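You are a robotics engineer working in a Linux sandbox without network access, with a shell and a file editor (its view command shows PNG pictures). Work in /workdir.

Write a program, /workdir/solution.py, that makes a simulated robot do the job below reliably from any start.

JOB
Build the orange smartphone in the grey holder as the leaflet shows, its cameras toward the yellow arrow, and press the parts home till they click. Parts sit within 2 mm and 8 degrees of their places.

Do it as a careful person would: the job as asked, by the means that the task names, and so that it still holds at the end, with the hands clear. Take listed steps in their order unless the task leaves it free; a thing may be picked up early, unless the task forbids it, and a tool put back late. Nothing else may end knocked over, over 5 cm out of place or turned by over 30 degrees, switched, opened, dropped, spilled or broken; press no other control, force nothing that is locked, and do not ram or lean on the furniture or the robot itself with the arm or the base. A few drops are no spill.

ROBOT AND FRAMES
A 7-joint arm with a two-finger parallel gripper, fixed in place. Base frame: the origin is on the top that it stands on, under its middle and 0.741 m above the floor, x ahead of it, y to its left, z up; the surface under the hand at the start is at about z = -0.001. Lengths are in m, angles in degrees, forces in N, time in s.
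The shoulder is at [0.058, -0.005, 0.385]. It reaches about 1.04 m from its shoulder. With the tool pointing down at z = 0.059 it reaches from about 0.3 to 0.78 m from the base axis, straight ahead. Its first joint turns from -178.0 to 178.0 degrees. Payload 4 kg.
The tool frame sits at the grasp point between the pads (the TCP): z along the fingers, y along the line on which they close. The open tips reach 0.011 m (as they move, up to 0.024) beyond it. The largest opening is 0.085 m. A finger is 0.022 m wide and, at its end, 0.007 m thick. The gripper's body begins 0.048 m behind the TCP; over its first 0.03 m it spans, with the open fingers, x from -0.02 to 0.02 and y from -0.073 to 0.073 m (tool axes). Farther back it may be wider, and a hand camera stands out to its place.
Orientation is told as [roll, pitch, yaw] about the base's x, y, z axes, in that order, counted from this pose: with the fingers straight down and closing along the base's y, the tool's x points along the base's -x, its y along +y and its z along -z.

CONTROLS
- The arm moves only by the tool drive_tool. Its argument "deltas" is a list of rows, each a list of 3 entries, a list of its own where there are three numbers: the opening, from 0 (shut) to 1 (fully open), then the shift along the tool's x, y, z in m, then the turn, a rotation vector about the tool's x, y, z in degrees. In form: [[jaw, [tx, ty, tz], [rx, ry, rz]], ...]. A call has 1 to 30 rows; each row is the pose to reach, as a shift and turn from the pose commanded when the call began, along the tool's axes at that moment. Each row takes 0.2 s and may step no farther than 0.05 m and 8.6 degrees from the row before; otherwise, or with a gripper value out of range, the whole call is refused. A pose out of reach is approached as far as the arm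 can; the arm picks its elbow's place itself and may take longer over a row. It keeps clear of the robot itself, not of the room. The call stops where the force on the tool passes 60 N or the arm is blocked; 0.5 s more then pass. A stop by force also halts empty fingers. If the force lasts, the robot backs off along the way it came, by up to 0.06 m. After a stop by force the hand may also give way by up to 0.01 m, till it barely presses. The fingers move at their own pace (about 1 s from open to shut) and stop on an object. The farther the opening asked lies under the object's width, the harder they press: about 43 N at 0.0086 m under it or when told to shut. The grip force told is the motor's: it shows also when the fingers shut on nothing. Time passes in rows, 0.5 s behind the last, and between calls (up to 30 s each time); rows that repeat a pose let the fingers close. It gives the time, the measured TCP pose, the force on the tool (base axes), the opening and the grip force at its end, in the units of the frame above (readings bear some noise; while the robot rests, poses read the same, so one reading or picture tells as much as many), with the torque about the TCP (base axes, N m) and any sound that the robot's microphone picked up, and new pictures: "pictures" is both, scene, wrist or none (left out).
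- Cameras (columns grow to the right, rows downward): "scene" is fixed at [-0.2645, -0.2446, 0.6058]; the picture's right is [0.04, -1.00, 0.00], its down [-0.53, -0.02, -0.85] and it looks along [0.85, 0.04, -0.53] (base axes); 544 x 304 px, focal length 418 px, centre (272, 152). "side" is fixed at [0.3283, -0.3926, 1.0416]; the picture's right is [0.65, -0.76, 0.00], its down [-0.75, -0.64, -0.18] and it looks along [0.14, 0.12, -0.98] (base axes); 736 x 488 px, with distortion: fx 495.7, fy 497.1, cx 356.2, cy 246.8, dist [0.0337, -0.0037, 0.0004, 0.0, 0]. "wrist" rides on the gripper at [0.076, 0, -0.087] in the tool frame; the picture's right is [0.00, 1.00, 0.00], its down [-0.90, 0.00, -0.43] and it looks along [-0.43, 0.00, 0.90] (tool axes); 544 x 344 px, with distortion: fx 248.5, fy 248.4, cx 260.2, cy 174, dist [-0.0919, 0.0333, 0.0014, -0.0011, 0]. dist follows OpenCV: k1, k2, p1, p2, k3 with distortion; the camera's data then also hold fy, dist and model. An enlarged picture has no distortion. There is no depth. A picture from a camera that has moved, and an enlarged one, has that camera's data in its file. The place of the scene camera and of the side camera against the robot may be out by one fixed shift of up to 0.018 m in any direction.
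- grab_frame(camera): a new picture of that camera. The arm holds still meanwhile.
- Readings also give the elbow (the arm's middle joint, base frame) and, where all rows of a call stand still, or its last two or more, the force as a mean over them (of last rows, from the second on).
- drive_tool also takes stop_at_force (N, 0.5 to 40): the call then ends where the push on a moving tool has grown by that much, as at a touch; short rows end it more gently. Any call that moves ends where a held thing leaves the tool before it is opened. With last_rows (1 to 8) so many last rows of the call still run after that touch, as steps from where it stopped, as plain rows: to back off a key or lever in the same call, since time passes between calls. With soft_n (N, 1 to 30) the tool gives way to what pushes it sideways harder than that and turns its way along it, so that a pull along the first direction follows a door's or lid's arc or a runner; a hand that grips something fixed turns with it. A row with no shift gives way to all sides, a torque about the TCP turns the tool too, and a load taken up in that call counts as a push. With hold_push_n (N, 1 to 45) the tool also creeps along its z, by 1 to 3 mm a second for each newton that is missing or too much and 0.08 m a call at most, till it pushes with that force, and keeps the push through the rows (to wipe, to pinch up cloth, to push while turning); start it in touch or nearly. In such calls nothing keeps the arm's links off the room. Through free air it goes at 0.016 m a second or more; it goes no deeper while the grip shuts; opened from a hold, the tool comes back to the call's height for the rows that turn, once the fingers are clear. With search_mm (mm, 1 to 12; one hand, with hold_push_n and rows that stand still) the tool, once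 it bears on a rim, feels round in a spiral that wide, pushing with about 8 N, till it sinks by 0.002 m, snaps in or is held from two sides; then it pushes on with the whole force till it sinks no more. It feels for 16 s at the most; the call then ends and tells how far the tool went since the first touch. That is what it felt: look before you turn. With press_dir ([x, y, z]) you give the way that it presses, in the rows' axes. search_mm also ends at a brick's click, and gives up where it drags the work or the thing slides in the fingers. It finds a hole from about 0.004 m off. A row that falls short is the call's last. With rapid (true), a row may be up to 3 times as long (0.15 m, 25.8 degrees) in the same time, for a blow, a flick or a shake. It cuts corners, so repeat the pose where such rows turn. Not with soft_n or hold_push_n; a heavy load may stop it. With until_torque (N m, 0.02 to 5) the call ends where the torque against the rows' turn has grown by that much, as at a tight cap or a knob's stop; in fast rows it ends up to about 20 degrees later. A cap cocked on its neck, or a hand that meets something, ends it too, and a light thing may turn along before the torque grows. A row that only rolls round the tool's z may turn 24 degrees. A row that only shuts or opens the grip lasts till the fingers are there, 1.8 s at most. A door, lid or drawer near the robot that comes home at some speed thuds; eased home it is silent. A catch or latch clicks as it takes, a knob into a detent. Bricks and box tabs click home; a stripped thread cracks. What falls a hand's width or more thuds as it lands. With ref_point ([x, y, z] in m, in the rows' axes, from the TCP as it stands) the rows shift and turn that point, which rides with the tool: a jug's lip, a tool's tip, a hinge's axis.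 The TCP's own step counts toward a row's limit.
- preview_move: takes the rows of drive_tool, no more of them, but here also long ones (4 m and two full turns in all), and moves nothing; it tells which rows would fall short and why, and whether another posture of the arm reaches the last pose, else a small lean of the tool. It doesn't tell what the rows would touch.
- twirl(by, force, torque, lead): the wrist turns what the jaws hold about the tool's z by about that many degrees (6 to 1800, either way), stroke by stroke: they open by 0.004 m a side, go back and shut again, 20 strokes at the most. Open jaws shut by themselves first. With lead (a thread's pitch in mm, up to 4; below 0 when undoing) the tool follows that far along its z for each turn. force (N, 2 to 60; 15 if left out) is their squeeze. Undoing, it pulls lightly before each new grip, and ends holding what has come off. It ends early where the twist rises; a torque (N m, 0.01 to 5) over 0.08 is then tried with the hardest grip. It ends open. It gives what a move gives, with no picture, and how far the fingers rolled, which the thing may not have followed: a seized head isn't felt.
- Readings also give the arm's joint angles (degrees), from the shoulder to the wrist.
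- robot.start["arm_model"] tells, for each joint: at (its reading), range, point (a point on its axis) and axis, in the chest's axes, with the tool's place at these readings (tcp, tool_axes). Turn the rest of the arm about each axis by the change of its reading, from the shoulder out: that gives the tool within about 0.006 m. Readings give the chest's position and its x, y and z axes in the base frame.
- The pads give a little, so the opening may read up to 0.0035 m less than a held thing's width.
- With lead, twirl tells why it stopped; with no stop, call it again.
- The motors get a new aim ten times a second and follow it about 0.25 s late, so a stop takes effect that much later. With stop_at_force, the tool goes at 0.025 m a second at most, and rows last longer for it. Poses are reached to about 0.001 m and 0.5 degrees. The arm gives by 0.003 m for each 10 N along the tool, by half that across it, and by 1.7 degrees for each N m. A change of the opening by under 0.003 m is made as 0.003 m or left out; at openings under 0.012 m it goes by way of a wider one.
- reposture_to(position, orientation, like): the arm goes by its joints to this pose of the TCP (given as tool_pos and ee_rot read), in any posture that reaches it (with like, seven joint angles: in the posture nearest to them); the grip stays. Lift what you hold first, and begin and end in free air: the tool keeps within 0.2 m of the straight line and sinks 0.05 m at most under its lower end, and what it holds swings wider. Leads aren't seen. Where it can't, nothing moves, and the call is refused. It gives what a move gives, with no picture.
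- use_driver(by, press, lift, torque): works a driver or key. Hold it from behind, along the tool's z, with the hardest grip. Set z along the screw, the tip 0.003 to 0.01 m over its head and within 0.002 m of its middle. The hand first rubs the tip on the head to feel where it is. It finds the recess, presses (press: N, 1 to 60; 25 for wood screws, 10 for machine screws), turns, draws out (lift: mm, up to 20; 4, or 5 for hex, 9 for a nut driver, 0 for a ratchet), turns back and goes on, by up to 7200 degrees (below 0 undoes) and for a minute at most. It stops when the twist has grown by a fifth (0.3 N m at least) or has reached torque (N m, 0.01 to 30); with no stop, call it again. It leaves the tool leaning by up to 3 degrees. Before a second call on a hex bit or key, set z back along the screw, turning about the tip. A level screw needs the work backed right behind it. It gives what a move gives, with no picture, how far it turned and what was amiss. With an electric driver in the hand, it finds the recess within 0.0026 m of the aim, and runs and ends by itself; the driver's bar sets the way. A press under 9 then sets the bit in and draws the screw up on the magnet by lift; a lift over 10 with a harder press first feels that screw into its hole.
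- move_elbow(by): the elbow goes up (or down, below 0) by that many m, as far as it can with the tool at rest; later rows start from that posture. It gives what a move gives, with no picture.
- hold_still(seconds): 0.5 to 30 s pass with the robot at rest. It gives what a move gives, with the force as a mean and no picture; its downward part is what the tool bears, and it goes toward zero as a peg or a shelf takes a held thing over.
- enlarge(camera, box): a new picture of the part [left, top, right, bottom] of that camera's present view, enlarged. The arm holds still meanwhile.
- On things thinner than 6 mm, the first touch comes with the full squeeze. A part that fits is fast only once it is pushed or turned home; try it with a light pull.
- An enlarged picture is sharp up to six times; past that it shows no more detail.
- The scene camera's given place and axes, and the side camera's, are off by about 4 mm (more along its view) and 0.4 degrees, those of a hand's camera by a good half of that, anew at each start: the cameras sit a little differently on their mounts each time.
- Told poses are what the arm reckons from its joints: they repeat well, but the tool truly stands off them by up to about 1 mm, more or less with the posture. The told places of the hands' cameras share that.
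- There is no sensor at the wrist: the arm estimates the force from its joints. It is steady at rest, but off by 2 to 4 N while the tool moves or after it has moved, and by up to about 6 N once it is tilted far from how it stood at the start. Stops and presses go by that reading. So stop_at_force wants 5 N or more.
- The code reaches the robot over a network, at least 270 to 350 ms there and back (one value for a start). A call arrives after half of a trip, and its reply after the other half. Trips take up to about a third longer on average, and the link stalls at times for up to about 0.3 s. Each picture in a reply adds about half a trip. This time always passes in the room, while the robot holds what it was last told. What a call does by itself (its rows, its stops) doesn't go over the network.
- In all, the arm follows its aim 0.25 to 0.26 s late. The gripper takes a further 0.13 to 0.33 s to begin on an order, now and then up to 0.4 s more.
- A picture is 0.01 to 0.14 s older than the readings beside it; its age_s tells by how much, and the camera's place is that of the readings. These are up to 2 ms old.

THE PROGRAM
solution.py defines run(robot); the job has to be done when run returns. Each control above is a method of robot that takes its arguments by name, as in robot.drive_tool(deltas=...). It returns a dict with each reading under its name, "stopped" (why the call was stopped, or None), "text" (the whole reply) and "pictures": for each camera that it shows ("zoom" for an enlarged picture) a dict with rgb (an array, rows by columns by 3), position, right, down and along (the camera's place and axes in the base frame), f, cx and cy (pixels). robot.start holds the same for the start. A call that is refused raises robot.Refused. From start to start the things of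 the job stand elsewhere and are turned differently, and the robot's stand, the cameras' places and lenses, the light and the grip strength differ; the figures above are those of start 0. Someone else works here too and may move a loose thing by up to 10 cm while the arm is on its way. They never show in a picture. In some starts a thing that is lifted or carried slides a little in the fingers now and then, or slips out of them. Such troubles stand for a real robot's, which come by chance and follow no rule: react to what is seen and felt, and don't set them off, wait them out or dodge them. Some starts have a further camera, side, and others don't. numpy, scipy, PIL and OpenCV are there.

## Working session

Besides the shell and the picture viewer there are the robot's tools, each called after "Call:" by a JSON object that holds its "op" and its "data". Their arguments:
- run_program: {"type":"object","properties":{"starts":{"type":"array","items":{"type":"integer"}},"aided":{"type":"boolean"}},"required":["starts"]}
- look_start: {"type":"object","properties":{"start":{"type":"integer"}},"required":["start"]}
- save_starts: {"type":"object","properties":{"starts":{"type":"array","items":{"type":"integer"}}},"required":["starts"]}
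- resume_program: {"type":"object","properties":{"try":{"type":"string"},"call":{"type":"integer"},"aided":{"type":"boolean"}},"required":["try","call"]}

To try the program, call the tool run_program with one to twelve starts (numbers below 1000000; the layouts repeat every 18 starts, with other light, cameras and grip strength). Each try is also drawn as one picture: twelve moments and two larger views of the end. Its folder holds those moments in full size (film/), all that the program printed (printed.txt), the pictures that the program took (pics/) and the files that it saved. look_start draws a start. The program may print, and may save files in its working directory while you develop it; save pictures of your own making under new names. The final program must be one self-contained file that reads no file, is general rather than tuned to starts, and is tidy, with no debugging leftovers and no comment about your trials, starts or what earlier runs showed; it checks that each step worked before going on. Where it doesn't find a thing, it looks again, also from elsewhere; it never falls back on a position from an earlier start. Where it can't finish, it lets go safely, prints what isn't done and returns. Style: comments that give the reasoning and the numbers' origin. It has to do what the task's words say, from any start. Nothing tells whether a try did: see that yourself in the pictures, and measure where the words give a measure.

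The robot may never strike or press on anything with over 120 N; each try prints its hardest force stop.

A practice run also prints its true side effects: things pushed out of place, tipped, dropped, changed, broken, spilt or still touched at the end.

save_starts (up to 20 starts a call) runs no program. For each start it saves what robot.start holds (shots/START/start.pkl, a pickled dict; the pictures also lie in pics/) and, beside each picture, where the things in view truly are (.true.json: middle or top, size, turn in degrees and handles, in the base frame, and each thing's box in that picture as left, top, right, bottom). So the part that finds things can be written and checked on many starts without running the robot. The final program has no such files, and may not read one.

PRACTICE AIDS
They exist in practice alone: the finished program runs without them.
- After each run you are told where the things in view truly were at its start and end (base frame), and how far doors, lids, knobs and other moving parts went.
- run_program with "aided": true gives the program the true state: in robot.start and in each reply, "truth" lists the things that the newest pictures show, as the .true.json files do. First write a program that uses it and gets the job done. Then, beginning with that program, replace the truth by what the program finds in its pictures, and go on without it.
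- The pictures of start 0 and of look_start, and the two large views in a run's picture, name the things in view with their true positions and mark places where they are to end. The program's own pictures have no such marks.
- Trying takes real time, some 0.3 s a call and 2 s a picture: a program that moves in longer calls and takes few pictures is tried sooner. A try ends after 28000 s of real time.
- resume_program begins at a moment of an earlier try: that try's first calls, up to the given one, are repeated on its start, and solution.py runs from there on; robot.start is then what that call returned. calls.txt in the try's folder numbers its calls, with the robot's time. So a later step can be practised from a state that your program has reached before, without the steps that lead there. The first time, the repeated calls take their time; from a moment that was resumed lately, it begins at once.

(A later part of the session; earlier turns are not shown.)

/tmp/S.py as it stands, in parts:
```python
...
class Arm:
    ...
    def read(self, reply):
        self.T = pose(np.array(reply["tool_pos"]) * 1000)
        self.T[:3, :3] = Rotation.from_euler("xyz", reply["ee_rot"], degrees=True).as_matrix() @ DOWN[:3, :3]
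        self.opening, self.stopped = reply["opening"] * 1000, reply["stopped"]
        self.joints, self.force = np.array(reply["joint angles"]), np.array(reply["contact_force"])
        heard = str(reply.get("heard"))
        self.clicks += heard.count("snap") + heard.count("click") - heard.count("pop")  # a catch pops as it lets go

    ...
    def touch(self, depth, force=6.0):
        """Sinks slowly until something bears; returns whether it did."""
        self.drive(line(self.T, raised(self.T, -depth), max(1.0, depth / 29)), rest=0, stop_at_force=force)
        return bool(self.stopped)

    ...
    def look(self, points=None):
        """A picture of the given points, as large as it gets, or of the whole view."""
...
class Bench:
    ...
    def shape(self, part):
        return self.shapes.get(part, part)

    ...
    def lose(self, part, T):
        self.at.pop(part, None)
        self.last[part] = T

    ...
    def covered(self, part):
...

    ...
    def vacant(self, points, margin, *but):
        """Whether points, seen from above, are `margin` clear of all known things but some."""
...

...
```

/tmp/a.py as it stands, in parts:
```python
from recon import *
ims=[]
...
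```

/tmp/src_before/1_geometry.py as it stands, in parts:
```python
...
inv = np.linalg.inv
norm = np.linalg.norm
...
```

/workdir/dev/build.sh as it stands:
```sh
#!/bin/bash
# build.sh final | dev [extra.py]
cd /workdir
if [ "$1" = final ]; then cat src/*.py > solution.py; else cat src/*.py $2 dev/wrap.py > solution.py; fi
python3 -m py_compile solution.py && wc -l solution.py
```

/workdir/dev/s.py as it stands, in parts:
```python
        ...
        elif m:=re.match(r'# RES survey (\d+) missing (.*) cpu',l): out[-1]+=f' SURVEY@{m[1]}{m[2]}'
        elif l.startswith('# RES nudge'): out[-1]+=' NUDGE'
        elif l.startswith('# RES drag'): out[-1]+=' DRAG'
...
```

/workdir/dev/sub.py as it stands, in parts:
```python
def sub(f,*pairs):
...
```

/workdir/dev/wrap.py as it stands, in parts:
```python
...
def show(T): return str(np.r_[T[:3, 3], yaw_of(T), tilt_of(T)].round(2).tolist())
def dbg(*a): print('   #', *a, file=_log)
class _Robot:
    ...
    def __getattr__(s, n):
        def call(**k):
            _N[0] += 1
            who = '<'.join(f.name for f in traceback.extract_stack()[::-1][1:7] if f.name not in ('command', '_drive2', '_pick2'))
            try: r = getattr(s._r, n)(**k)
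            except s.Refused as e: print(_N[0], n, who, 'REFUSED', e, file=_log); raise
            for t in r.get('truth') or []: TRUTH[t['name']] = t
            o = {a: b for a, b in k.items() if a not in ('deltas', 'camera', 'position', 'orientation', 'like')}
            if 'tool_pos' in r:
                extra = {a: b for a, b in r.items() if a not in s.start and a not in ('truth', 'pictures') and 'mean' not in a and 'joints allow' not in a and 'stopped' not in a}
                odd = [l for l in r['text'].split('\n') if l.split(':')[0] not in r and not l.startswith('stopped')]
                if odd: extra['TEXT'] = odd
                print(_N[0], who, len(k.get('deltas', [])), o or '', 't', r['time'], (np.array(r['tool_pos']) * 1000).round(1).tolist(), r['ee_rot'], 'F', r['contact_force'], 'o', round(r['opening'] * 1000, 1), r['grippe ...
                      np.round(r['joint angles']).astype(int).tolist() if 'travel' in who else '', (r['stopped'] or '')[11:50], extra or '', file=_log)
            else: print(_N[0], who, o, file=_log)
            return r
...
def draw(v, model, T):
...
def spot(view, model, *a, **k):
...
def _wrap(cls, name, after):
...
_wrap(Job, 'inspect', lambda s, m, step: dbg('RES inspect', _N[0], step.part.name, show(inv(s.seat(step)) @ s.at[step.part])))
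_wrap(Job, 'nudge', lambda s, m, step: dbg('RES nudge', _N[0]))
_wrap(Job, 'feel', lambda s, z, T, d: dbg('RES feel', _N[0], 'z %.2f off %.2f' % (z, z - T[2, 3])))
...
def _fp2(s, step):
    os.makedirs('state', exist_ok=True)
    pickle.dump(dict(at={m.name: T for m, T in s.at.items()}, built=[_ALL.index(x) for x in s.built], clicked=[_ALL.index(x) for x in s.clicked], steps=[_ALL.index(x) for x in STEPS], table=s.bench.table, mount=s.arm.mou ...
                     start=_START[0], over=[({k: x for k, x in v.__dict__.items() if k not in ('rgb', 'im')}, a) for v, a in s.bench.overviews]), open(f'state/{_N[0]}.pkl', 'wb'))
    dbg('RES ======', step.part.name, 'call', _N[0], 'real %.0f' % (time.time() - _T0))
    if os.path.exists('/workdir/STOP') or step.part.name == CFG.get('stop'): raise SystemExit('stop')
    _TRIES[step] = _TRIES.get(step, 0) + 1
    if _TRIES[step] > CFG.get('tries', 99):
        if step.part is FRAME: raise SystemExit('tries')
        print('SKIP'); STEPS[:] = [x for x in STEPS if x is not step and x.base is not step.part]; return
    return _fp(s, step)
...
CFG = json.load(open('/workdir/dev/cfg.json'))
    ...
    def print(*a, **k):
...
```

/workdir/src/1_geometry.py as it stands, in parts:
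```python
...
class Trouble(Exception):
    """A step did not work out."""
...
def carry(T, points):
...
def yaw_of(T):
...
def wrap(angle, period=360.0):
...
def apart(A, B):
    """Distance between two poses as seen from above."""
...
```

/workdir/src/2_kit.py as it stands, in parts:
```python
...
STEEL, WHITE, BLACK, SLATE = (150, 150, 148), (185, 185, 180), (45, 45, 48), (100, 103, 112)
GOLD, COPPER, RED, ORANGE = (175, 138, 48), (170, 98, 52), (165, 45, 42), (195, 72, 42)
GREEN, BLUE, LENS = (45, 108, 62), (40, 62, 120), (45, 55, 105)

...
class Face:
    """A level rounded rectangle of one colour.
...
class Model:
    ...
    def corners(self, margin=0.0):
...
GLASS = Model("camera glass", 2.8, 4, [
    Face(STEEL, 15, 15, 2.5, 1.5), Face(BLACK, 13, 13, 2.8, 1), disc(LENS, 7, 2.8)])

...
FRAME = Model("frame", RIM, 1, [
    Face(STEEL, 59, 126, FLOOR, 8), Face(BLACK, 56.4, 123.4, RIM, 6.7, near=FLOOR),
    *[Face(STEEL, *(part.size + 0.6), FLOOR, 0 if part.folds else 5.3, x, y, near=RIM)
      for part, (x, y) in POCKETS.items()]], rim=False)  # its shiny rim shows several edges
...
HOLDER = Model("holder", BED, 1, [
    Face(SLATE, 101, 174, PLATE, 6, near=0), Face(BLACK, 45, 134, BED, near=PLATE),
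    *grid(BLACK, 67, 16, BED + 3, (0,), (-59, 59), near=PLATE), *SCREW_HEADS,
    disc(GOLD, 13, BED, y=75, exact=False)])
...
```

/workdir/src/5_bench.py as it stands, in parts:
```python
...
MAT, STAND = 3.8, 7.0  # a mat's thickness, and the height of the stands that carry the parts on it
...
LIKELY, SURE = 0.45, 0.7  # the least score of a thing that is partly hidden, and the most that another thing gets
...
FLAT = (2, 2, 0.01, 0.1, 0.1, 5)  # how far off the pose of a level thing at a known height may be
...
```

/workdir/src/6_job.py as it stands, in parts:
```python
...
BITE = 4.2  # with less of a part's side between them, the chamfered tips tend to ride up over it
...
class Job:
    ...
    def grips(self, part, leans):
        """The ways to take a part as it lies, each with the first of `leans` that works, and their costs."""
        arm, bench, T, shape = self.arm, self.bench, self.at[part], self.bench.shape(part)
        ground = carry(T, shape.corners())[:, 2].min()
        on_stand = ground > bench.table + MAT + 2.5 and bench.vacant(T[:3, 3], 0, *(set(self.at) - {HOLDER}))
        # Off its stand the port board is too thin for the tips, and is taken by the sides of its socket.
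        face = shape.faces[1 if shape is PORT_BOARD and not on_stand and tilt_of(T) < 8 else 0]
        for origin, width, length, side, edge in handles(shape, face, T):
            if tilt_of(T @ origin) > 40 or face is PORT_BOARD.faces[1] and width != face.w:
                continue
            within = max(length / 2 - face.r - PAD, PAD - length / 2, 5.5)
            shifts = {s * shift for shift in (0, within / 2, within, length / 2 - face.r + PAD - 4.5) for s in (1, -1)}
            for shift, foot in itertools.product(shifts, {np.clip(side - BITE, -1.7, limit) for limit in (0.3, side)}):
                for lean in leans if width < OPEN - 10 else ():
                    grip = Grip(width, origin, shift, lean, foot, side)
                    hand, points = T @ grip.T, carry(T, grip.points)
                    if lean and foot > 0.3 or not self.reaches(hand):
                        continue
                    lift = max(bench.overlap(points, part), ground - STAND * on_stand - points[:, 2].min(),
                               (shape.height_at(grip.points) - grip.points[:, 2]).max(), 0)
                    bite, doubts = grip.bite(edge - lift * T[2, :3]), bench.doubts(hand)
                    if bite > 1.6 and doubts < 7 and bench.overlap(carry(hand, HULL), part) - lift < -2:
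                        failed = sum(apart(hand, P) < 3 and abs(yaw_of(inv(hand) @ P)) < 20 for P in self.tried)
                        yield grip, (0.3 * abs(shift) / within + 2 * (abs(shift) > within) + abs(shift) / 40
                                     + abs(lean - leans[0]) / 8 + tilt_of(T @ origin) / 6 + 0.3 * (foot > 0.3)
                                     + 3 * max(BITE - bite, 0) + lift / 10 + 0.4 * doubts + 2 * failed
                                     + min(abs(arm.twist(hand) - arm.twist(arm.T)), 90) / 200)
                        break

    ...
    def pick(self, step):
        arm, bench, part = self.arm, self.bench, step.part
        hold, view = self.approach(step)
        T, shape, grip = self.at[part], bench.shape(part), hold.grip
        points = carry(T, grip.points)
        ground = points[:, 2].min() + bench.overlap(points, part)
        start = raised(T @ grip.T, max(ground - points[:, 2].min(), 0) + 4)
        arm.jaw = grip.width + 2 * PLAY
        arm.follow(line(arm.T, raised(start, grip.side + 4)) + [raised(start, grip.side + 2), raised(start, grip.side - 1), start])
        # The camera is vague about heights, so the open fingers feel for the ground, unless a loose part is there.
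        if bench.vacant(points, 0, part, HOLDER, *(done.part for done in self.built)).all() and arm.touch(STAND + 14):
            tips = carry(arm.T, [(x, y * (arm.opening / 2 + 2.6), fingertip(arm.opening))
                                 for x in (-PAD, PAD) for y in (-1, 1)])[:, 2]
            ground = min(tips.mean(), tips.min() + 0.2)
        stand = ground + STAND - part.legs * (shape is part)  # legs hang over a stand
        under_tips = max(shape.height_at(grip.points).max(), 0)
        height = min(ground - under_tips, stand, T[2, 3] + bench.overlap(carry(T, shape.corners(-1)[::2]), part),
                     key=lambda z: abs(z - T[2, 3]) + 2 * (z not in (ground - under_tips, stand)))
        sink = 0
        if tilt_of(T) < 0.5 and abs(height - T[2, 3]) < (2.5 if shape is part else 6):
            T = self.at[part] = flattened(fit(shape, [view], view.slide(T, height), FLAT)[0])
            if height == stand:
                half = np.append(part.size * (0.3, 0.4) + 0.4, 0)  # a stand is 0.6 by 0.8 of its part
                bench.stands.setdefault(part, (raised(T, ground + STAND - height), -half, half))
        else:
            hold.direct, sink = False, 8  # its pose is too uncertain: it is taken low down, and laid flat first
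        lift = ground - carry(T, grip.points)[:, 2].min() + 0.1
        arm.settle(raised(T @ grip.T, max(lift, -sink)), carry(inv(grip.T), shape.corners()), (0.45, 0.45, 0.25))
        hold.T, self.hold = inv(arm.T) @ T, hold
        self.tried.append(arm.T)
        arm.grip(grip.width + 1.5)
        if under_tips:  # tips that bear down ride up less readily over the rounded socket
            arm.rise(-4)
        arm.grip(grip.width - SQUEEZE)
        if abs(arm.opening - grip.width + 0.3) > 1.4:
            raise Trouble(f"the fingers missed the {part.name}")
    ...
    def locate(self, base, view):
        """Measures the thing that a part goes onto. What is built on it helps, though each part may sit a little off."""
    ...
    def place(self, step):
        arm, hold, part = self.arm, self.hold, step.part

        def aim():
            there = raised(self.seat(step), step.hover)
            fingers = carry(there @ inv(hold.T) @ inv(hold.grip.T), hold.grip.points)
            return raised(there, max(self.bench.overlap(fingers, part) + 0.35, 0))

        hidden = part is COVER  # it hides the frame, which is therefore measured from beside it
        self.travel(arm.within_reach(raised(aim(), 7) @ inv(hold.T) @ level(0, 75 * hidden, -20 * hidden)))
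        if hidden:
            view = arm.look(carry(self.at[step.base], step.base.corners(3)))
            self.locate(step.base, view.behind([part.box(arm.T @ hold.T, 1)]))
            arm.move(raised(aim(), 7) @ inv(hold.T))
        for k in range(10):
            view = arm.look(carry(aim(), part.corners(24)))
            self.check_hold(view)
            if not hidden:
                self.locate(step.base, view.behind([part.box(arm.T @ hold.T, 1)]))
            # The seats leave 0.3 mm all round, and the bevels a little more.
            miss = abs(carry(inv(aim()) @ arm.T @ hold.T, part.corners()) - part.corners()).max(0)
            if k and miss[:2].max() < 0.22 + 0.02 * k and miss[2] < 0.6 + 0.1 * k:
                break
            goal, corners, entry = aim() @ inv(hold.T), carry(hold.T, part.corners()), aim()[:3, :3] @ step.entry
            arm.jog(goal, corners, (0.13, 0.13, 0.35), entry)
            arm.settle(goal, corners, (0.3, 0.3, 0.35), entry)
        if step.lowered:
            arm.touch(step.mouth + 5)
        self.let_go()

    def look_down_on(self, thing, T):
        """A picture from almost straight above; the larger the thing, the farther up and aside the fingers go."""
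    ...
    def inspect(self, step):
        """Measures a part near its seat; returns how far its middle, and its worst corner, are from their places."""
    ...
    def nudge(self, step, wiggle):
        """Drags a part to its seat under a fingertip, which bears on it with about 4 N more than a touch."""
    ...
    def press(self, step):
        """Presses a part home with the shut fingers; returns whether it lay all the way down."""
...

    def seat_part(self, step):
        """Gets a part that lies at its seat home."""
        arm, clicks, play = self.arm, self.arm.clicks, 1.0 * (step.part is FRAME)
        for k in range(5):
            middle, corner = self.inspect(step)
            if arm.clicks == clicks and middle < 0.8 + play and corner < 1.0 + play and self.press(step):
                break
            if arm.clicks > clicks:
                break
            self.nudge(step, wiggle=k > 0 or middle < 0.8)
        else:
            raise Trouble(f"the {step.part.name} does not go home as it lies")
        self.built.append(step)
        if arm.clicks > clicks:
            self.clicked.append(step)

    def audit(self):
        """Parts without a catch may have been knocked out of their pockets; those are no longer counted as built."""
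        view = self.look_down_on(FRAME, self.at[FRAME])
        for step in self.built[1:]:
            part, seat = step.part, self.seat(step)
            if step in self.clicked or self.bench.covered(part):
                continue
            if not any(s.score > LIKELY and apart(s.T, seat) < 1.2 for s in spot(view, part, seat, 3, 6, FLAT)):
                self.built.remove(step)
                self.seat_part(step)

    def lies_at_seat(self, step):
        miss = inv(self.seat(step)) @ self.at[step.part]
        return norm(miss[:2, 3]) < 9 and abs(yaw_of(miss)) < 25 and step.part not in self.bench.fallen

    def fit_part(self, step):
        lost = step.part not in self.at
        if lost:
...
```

```bash
cd /workdir && python3 - <<'E'
exec(open('dev/sub.py').read())
sub('src/6_job.py',
"arm.touch(step.mouth + 5)","arm.touch(step.hover + 4.5)",
"""                        failed = sum(apart(hand, P) < 3 and abs(yaw_of(inv(hand) @ P)) < 20 for P in self.tried)
""","""                        failed = sum(apart(hand, P) < 15 and abs(wrap(yaw_of(inv(hand) @ P), 180)) < 20 for P in self.tried)
                        flimsy = shape.legs and width < length  # by the edges of a bracket's thin plate
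""",
"+ 3 * max(BITE - bite, 0) + lift / 10 + 0.4 * doubts + 2 * failed\n","+ 3 * max(BITE - bite, 0) + lift / 10 + 0.4 * doubts + 2 * failed + 2 * flimsy\n",
"""unless a loose part is there.
        if bench.vacant(points, 0, part, HOLDER, *(done.part for done in self.built)).all() and arm.touch(STAND + 14):""",
"""unless another part is there.
        if bench.vacant(points, 0, part, HOLDER).all() and arm.touch(STAND + 14):""",
"""        else:
            hold.direct, sink = False, 8  # its pose is too uncertain: it is taken low down, and laid flat first
""","""        else:  # its pose is too uncertain: it is laid flat first; a small part is also taken as low down as may be
            hold.direct, sink = False, 8 if part.size.max() < 30 else 0.8
""",
("    def seat_part(self, step):","    def lies_at_seat"),
'''    def seat_part(self, step):
        """Gets a part that lies at its seat home."""
        arm, clicks, play, misses = self.arm, self.arm.clicks, 1.0 * (step.part is FRAME), []
        while arm.clicks == clicks:
            middle, corner = self.inspect(step)
            if middle < 0.8 + play and corner < 1.0 + play and self.press(step) or arm.clicks > clicks:
                break
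            if len(misses) > 3 or len(misses) > 1 and middle > max(1.5, 0.8 * misses[-2]):
                raise Trouble(f"the {step.part.name} does not go home as it lies")
            self.nudge(step, wiggle=bool(misses) or middle < 0.8)
            misses.append(middle)
        self.built.append(step)
        self.at[step.part] = self.at[FRAME] if step.part is FRAME else self.seat(step)
        if arm.clicks > clicks:
            self.clicked.append(step)

    def audit(self):
        """Parts without a catch may have been knocked out of their pockets; those no longer count as built."""
        def score(step, view):
            seat = self.seat(step)
            return max([s.score for s in spot(view, step.part, seat, 3, 6, FLAT) if apart(s.T, seat) < 1.2], default=0)

        view = self.look_down_on(FRAME, self.at[FRAME])
        self.locate(FRAME, view)
        for step in self.built[1:]:
            # In the wide picture an empty pocket may pass for a steel part.
            if not (step in self.clicked or self.bench.covered(step.part) or score(step, view) > 0.85
                    or score(step, self.arm.look(carry(self.seat(step), step.part.corners(16)))) > LIKELY):
                print(f"the {step.part.name} has left its seat")
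                self.built.remove(step)
                self.bench.lose(step.part, self.seat(step))

''')
sub('src/2_kit.py',"Face(STEEL, 15, 15, 2.5, 1.5), Face(BLACK, 13, 13, 2.8, 1)","Face(STEEL, 15, 15, 2.5, 1.5), Face(INK, 13, 13, 2.8, 1)",
"GREEN, BLUE, LENS = (45, 108, 62), (40, 62, 120), (45, 55, 105)","GREEN, BLUE, LENS, INK = (45, 108, 62), (40, 62, 120), (45, 55, 105), (15, 17, 27)")
sub('dev/wrap.py',"_wrap(Job, 'nudge',","""_loc = Job.locate
def _loc2(s, base, view):
    T = s.at[base]; _loc(s, base, view); d = inv(T) @ s.at[base]; draw(view, base, s.at[base])
    dbg('fit locate', base.name, [view.n], show(s.at[base]), 'd', show(d))
    if norm(d[:2, 3]) > .7 and base is not HOLDER: dbg('RES shift %.1f' % norm(d[:2, 3]))
Job.locate = _loc2
_wrap(Job, 'nudge',""",
"        if step.part is FRAME: raise SystemExit('tries')","        if step.part is FRAME or not CFG.get('skip'): raise SystemExit('tries')",
"            _N[0] += 1\n","            _N[0] += 1\n            if _N[0] > CFG.get('calls', 9e9) or time.time() - _T0 > CFG.get('real', 9e9): raise SystemExit('limit')\n")
sub('dev/s.py',"        elif l.startswith('# RES nudge')","        elif m:=re.match(r'# RES shift (\\S+)',l): out[-1]+=f' ~{m[1]}'\n        elif l.startswith('# RES nudge')")
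E
dev/l.sh 034_start10 648 662; dev/w.sh 034 3 1.0 10:650 10:652r 10:665r 10:677r 10:692r 10:702r
```

```text
648 look<look_down_on<audit {box: [115 0 410 186]}
 # RES ====== wide bracket call 648 real 956
 # RES plan wide bracket 0 [333.33 -275.76 8.58 -127.98 0.0] (w 53.2 yaw -90 shift 0.0 lean 0 foot 0 turn 0 doubts 4)
649 follow<travel<travel<approach 13 t 1232.1 [333.5 -275.5 70.4] [-0.1 0.1 141.9] F [-1.9 -0.5 -0.2] o 83.3 0.1 [-51 46 -7 118 18 17 -9] 
650 look<examine<g<approach<pick {box: [193 138 334 227]}
 # readings 650 [(0.98 0 [333.84 -276.36 7.48 -128.45 2.29]) (0.98 0 [333.84 -276.36 7.48 -128.45 2.28])]
 # RES examine 650 0 [333.84 -276.36 7.48 -128.45 2.29]
 # RES plan wide bracket 0 [333.84 -276.36 7.48 -128.45 2.29] (w 21 yaw 0 shift 0.0 lean 0 foot 0 turn tip2 doubts 2)
651 follow<travel<travel<approach 17 t 1237.9 [334.7 -277.0 71.0] [-0.2 0.1 -128.2] F [-1.2 0.1 -0.7] o 51.3 0.1 [-65 50 -28 117 52 27 48] 
652 look<examine<g<approach<pick {box: [167 118 357 239]}
 # readings 652 [(0.98 0 [334.04 -275.72 8.05 -128.42 1.94]) (0.98 0 [334.04 -275.72 8.05 -128.42 1.94])]
 # RES examine 652 0 [334.04 -275.72 8.05 -128.42 1.94]
 # RES plan wide bracket 0 [334.04 -275.72 8.05 -128.42 1.94] (w 21 yaw 0 shift 0.0 lean 0 foot 0 turn tip2 doubts 2)
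653 follow<pick 7 t 1241.2 [333.3 -275.0 35.6] [0.5 -0.1 -128.2] F [-2.5 0.2 0.1] o 26.0 0.1 
654 touch<pick 22 {stop_at_force: 6.0} t 1244.7 [333.4 -275.0 26.0] [0.4 -0.1 -128.2] F [-0.9 1.5 0.7] o 26.5 0.1 row 14 
655 jog<settle<pick 8 t 1247.1 [334.2 -275.4 26.3] [0.5 -0.1 -128.2] F [-2.5 -0.2 -0.8] o 26.0 0.0 
656 grip<pick 1 t 1248.6 [334.1 -275.3 26.2] [0.5 -0.1 -128.2] F [-2.6 -0.2 -0.8] o 22.3 0.1 
657 grip<pick 1 t 1250.0 [334.1 -275.3 26.7] [0.5 -0.2 -128.2] F [-2.6 0.0 2.4] o 20.7 47.0 
658 pick<attempt 9 t 1252.6 [333.8 -275.6 69.8] [0.5 -0.2 -128.2] F [-2.9 1.4 -2.4] o 20.7 46.6 
659 follow<travel<lay_aside 10 t 1257.9 [232.5 -368.2 70.4] [-0.4 1.9 -145.2] F [-0.4 0.1 -0.1] o 20.7 47.0 [-86 51 -29 113 46 28 59] 
660 follow<move<travel<lay_aside 5 t 1259.7 [232.8 -368.6 29.5] [0.1 2.0 -144.7] F [-1.1 0.3 -0.6] o 20.7 47.2 [-82 55 -23 113 50 22 56] 
661 touch<lay_aside 17 {stop_at_force: 6.0} t 1262.5 [232.7 -368.6 22.4] [0.1 2.0 -144.7] F [-1.2 1.1 1.2] o 20.7 46.6 row 10 
662 grip<let_go<lay_aside 1 t 1264.2 [232.7 -368.5 22.3] [0.1 2.0 -144.7] F [-1.4 1.2 0.7] o 25.3 0.1 
```

View /tmp/m.png

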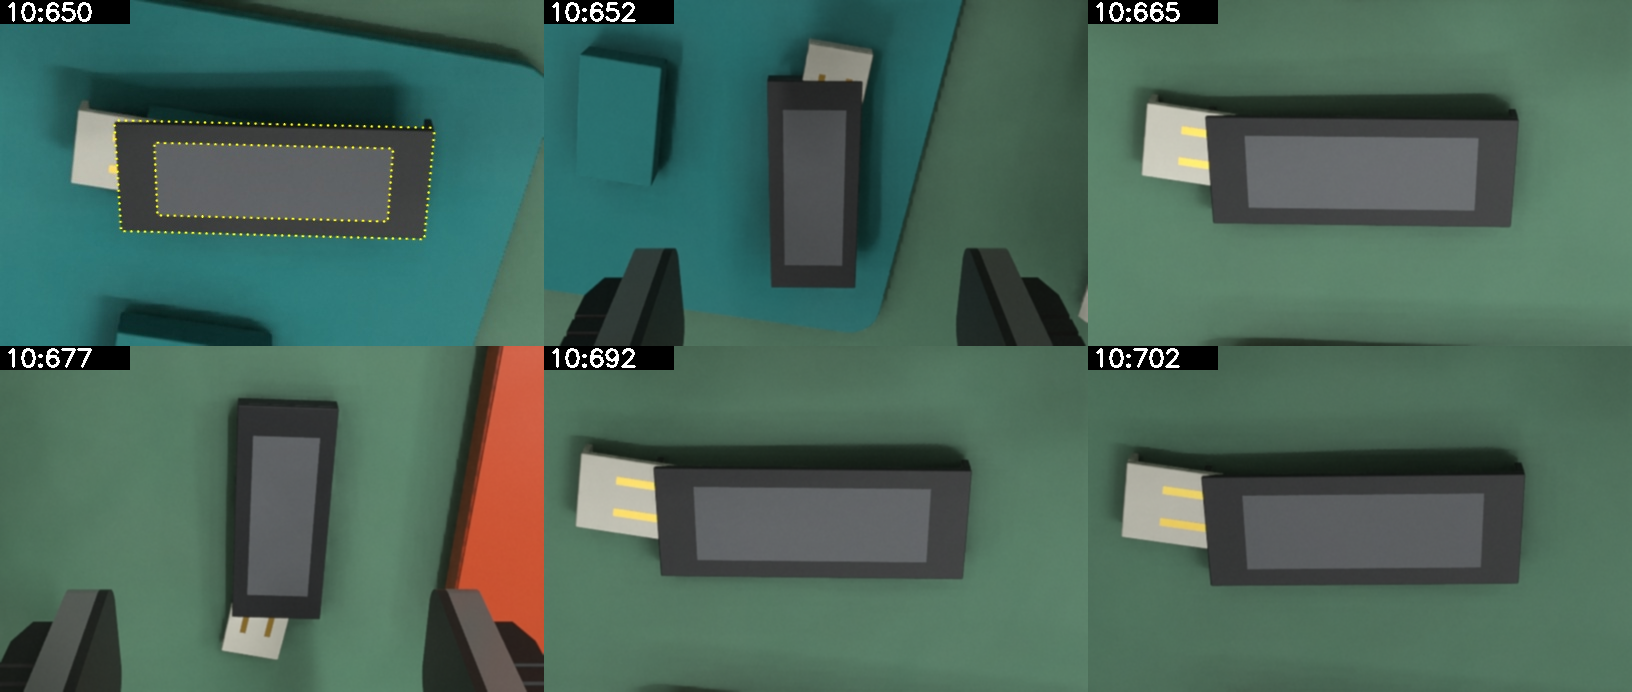

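```bash
cd /workdir && echo '{"tries":6,"real":4500,"calls":1700}' > dev/cfg.json && rm -f STOP && dev/build.sh dev
cd dev && python3 a.py 2>&1 | tail -5
```

```text
1796 solution.py
20 3.1 90 180 180 180 180 180 90 90 90 0 90 90 180 90 -90 -90 180 180 
20 3.1 90 180 180 180 180 180 90 90 90 180 90 90 180 90a 90 
20 2.9 90 180 90 180 180 180 90 90 -90 180 90 90 180 -90a -90 
10 1.5 90 90 90 0 0 90 90 90 90 0 90 90 0 90 90 
```

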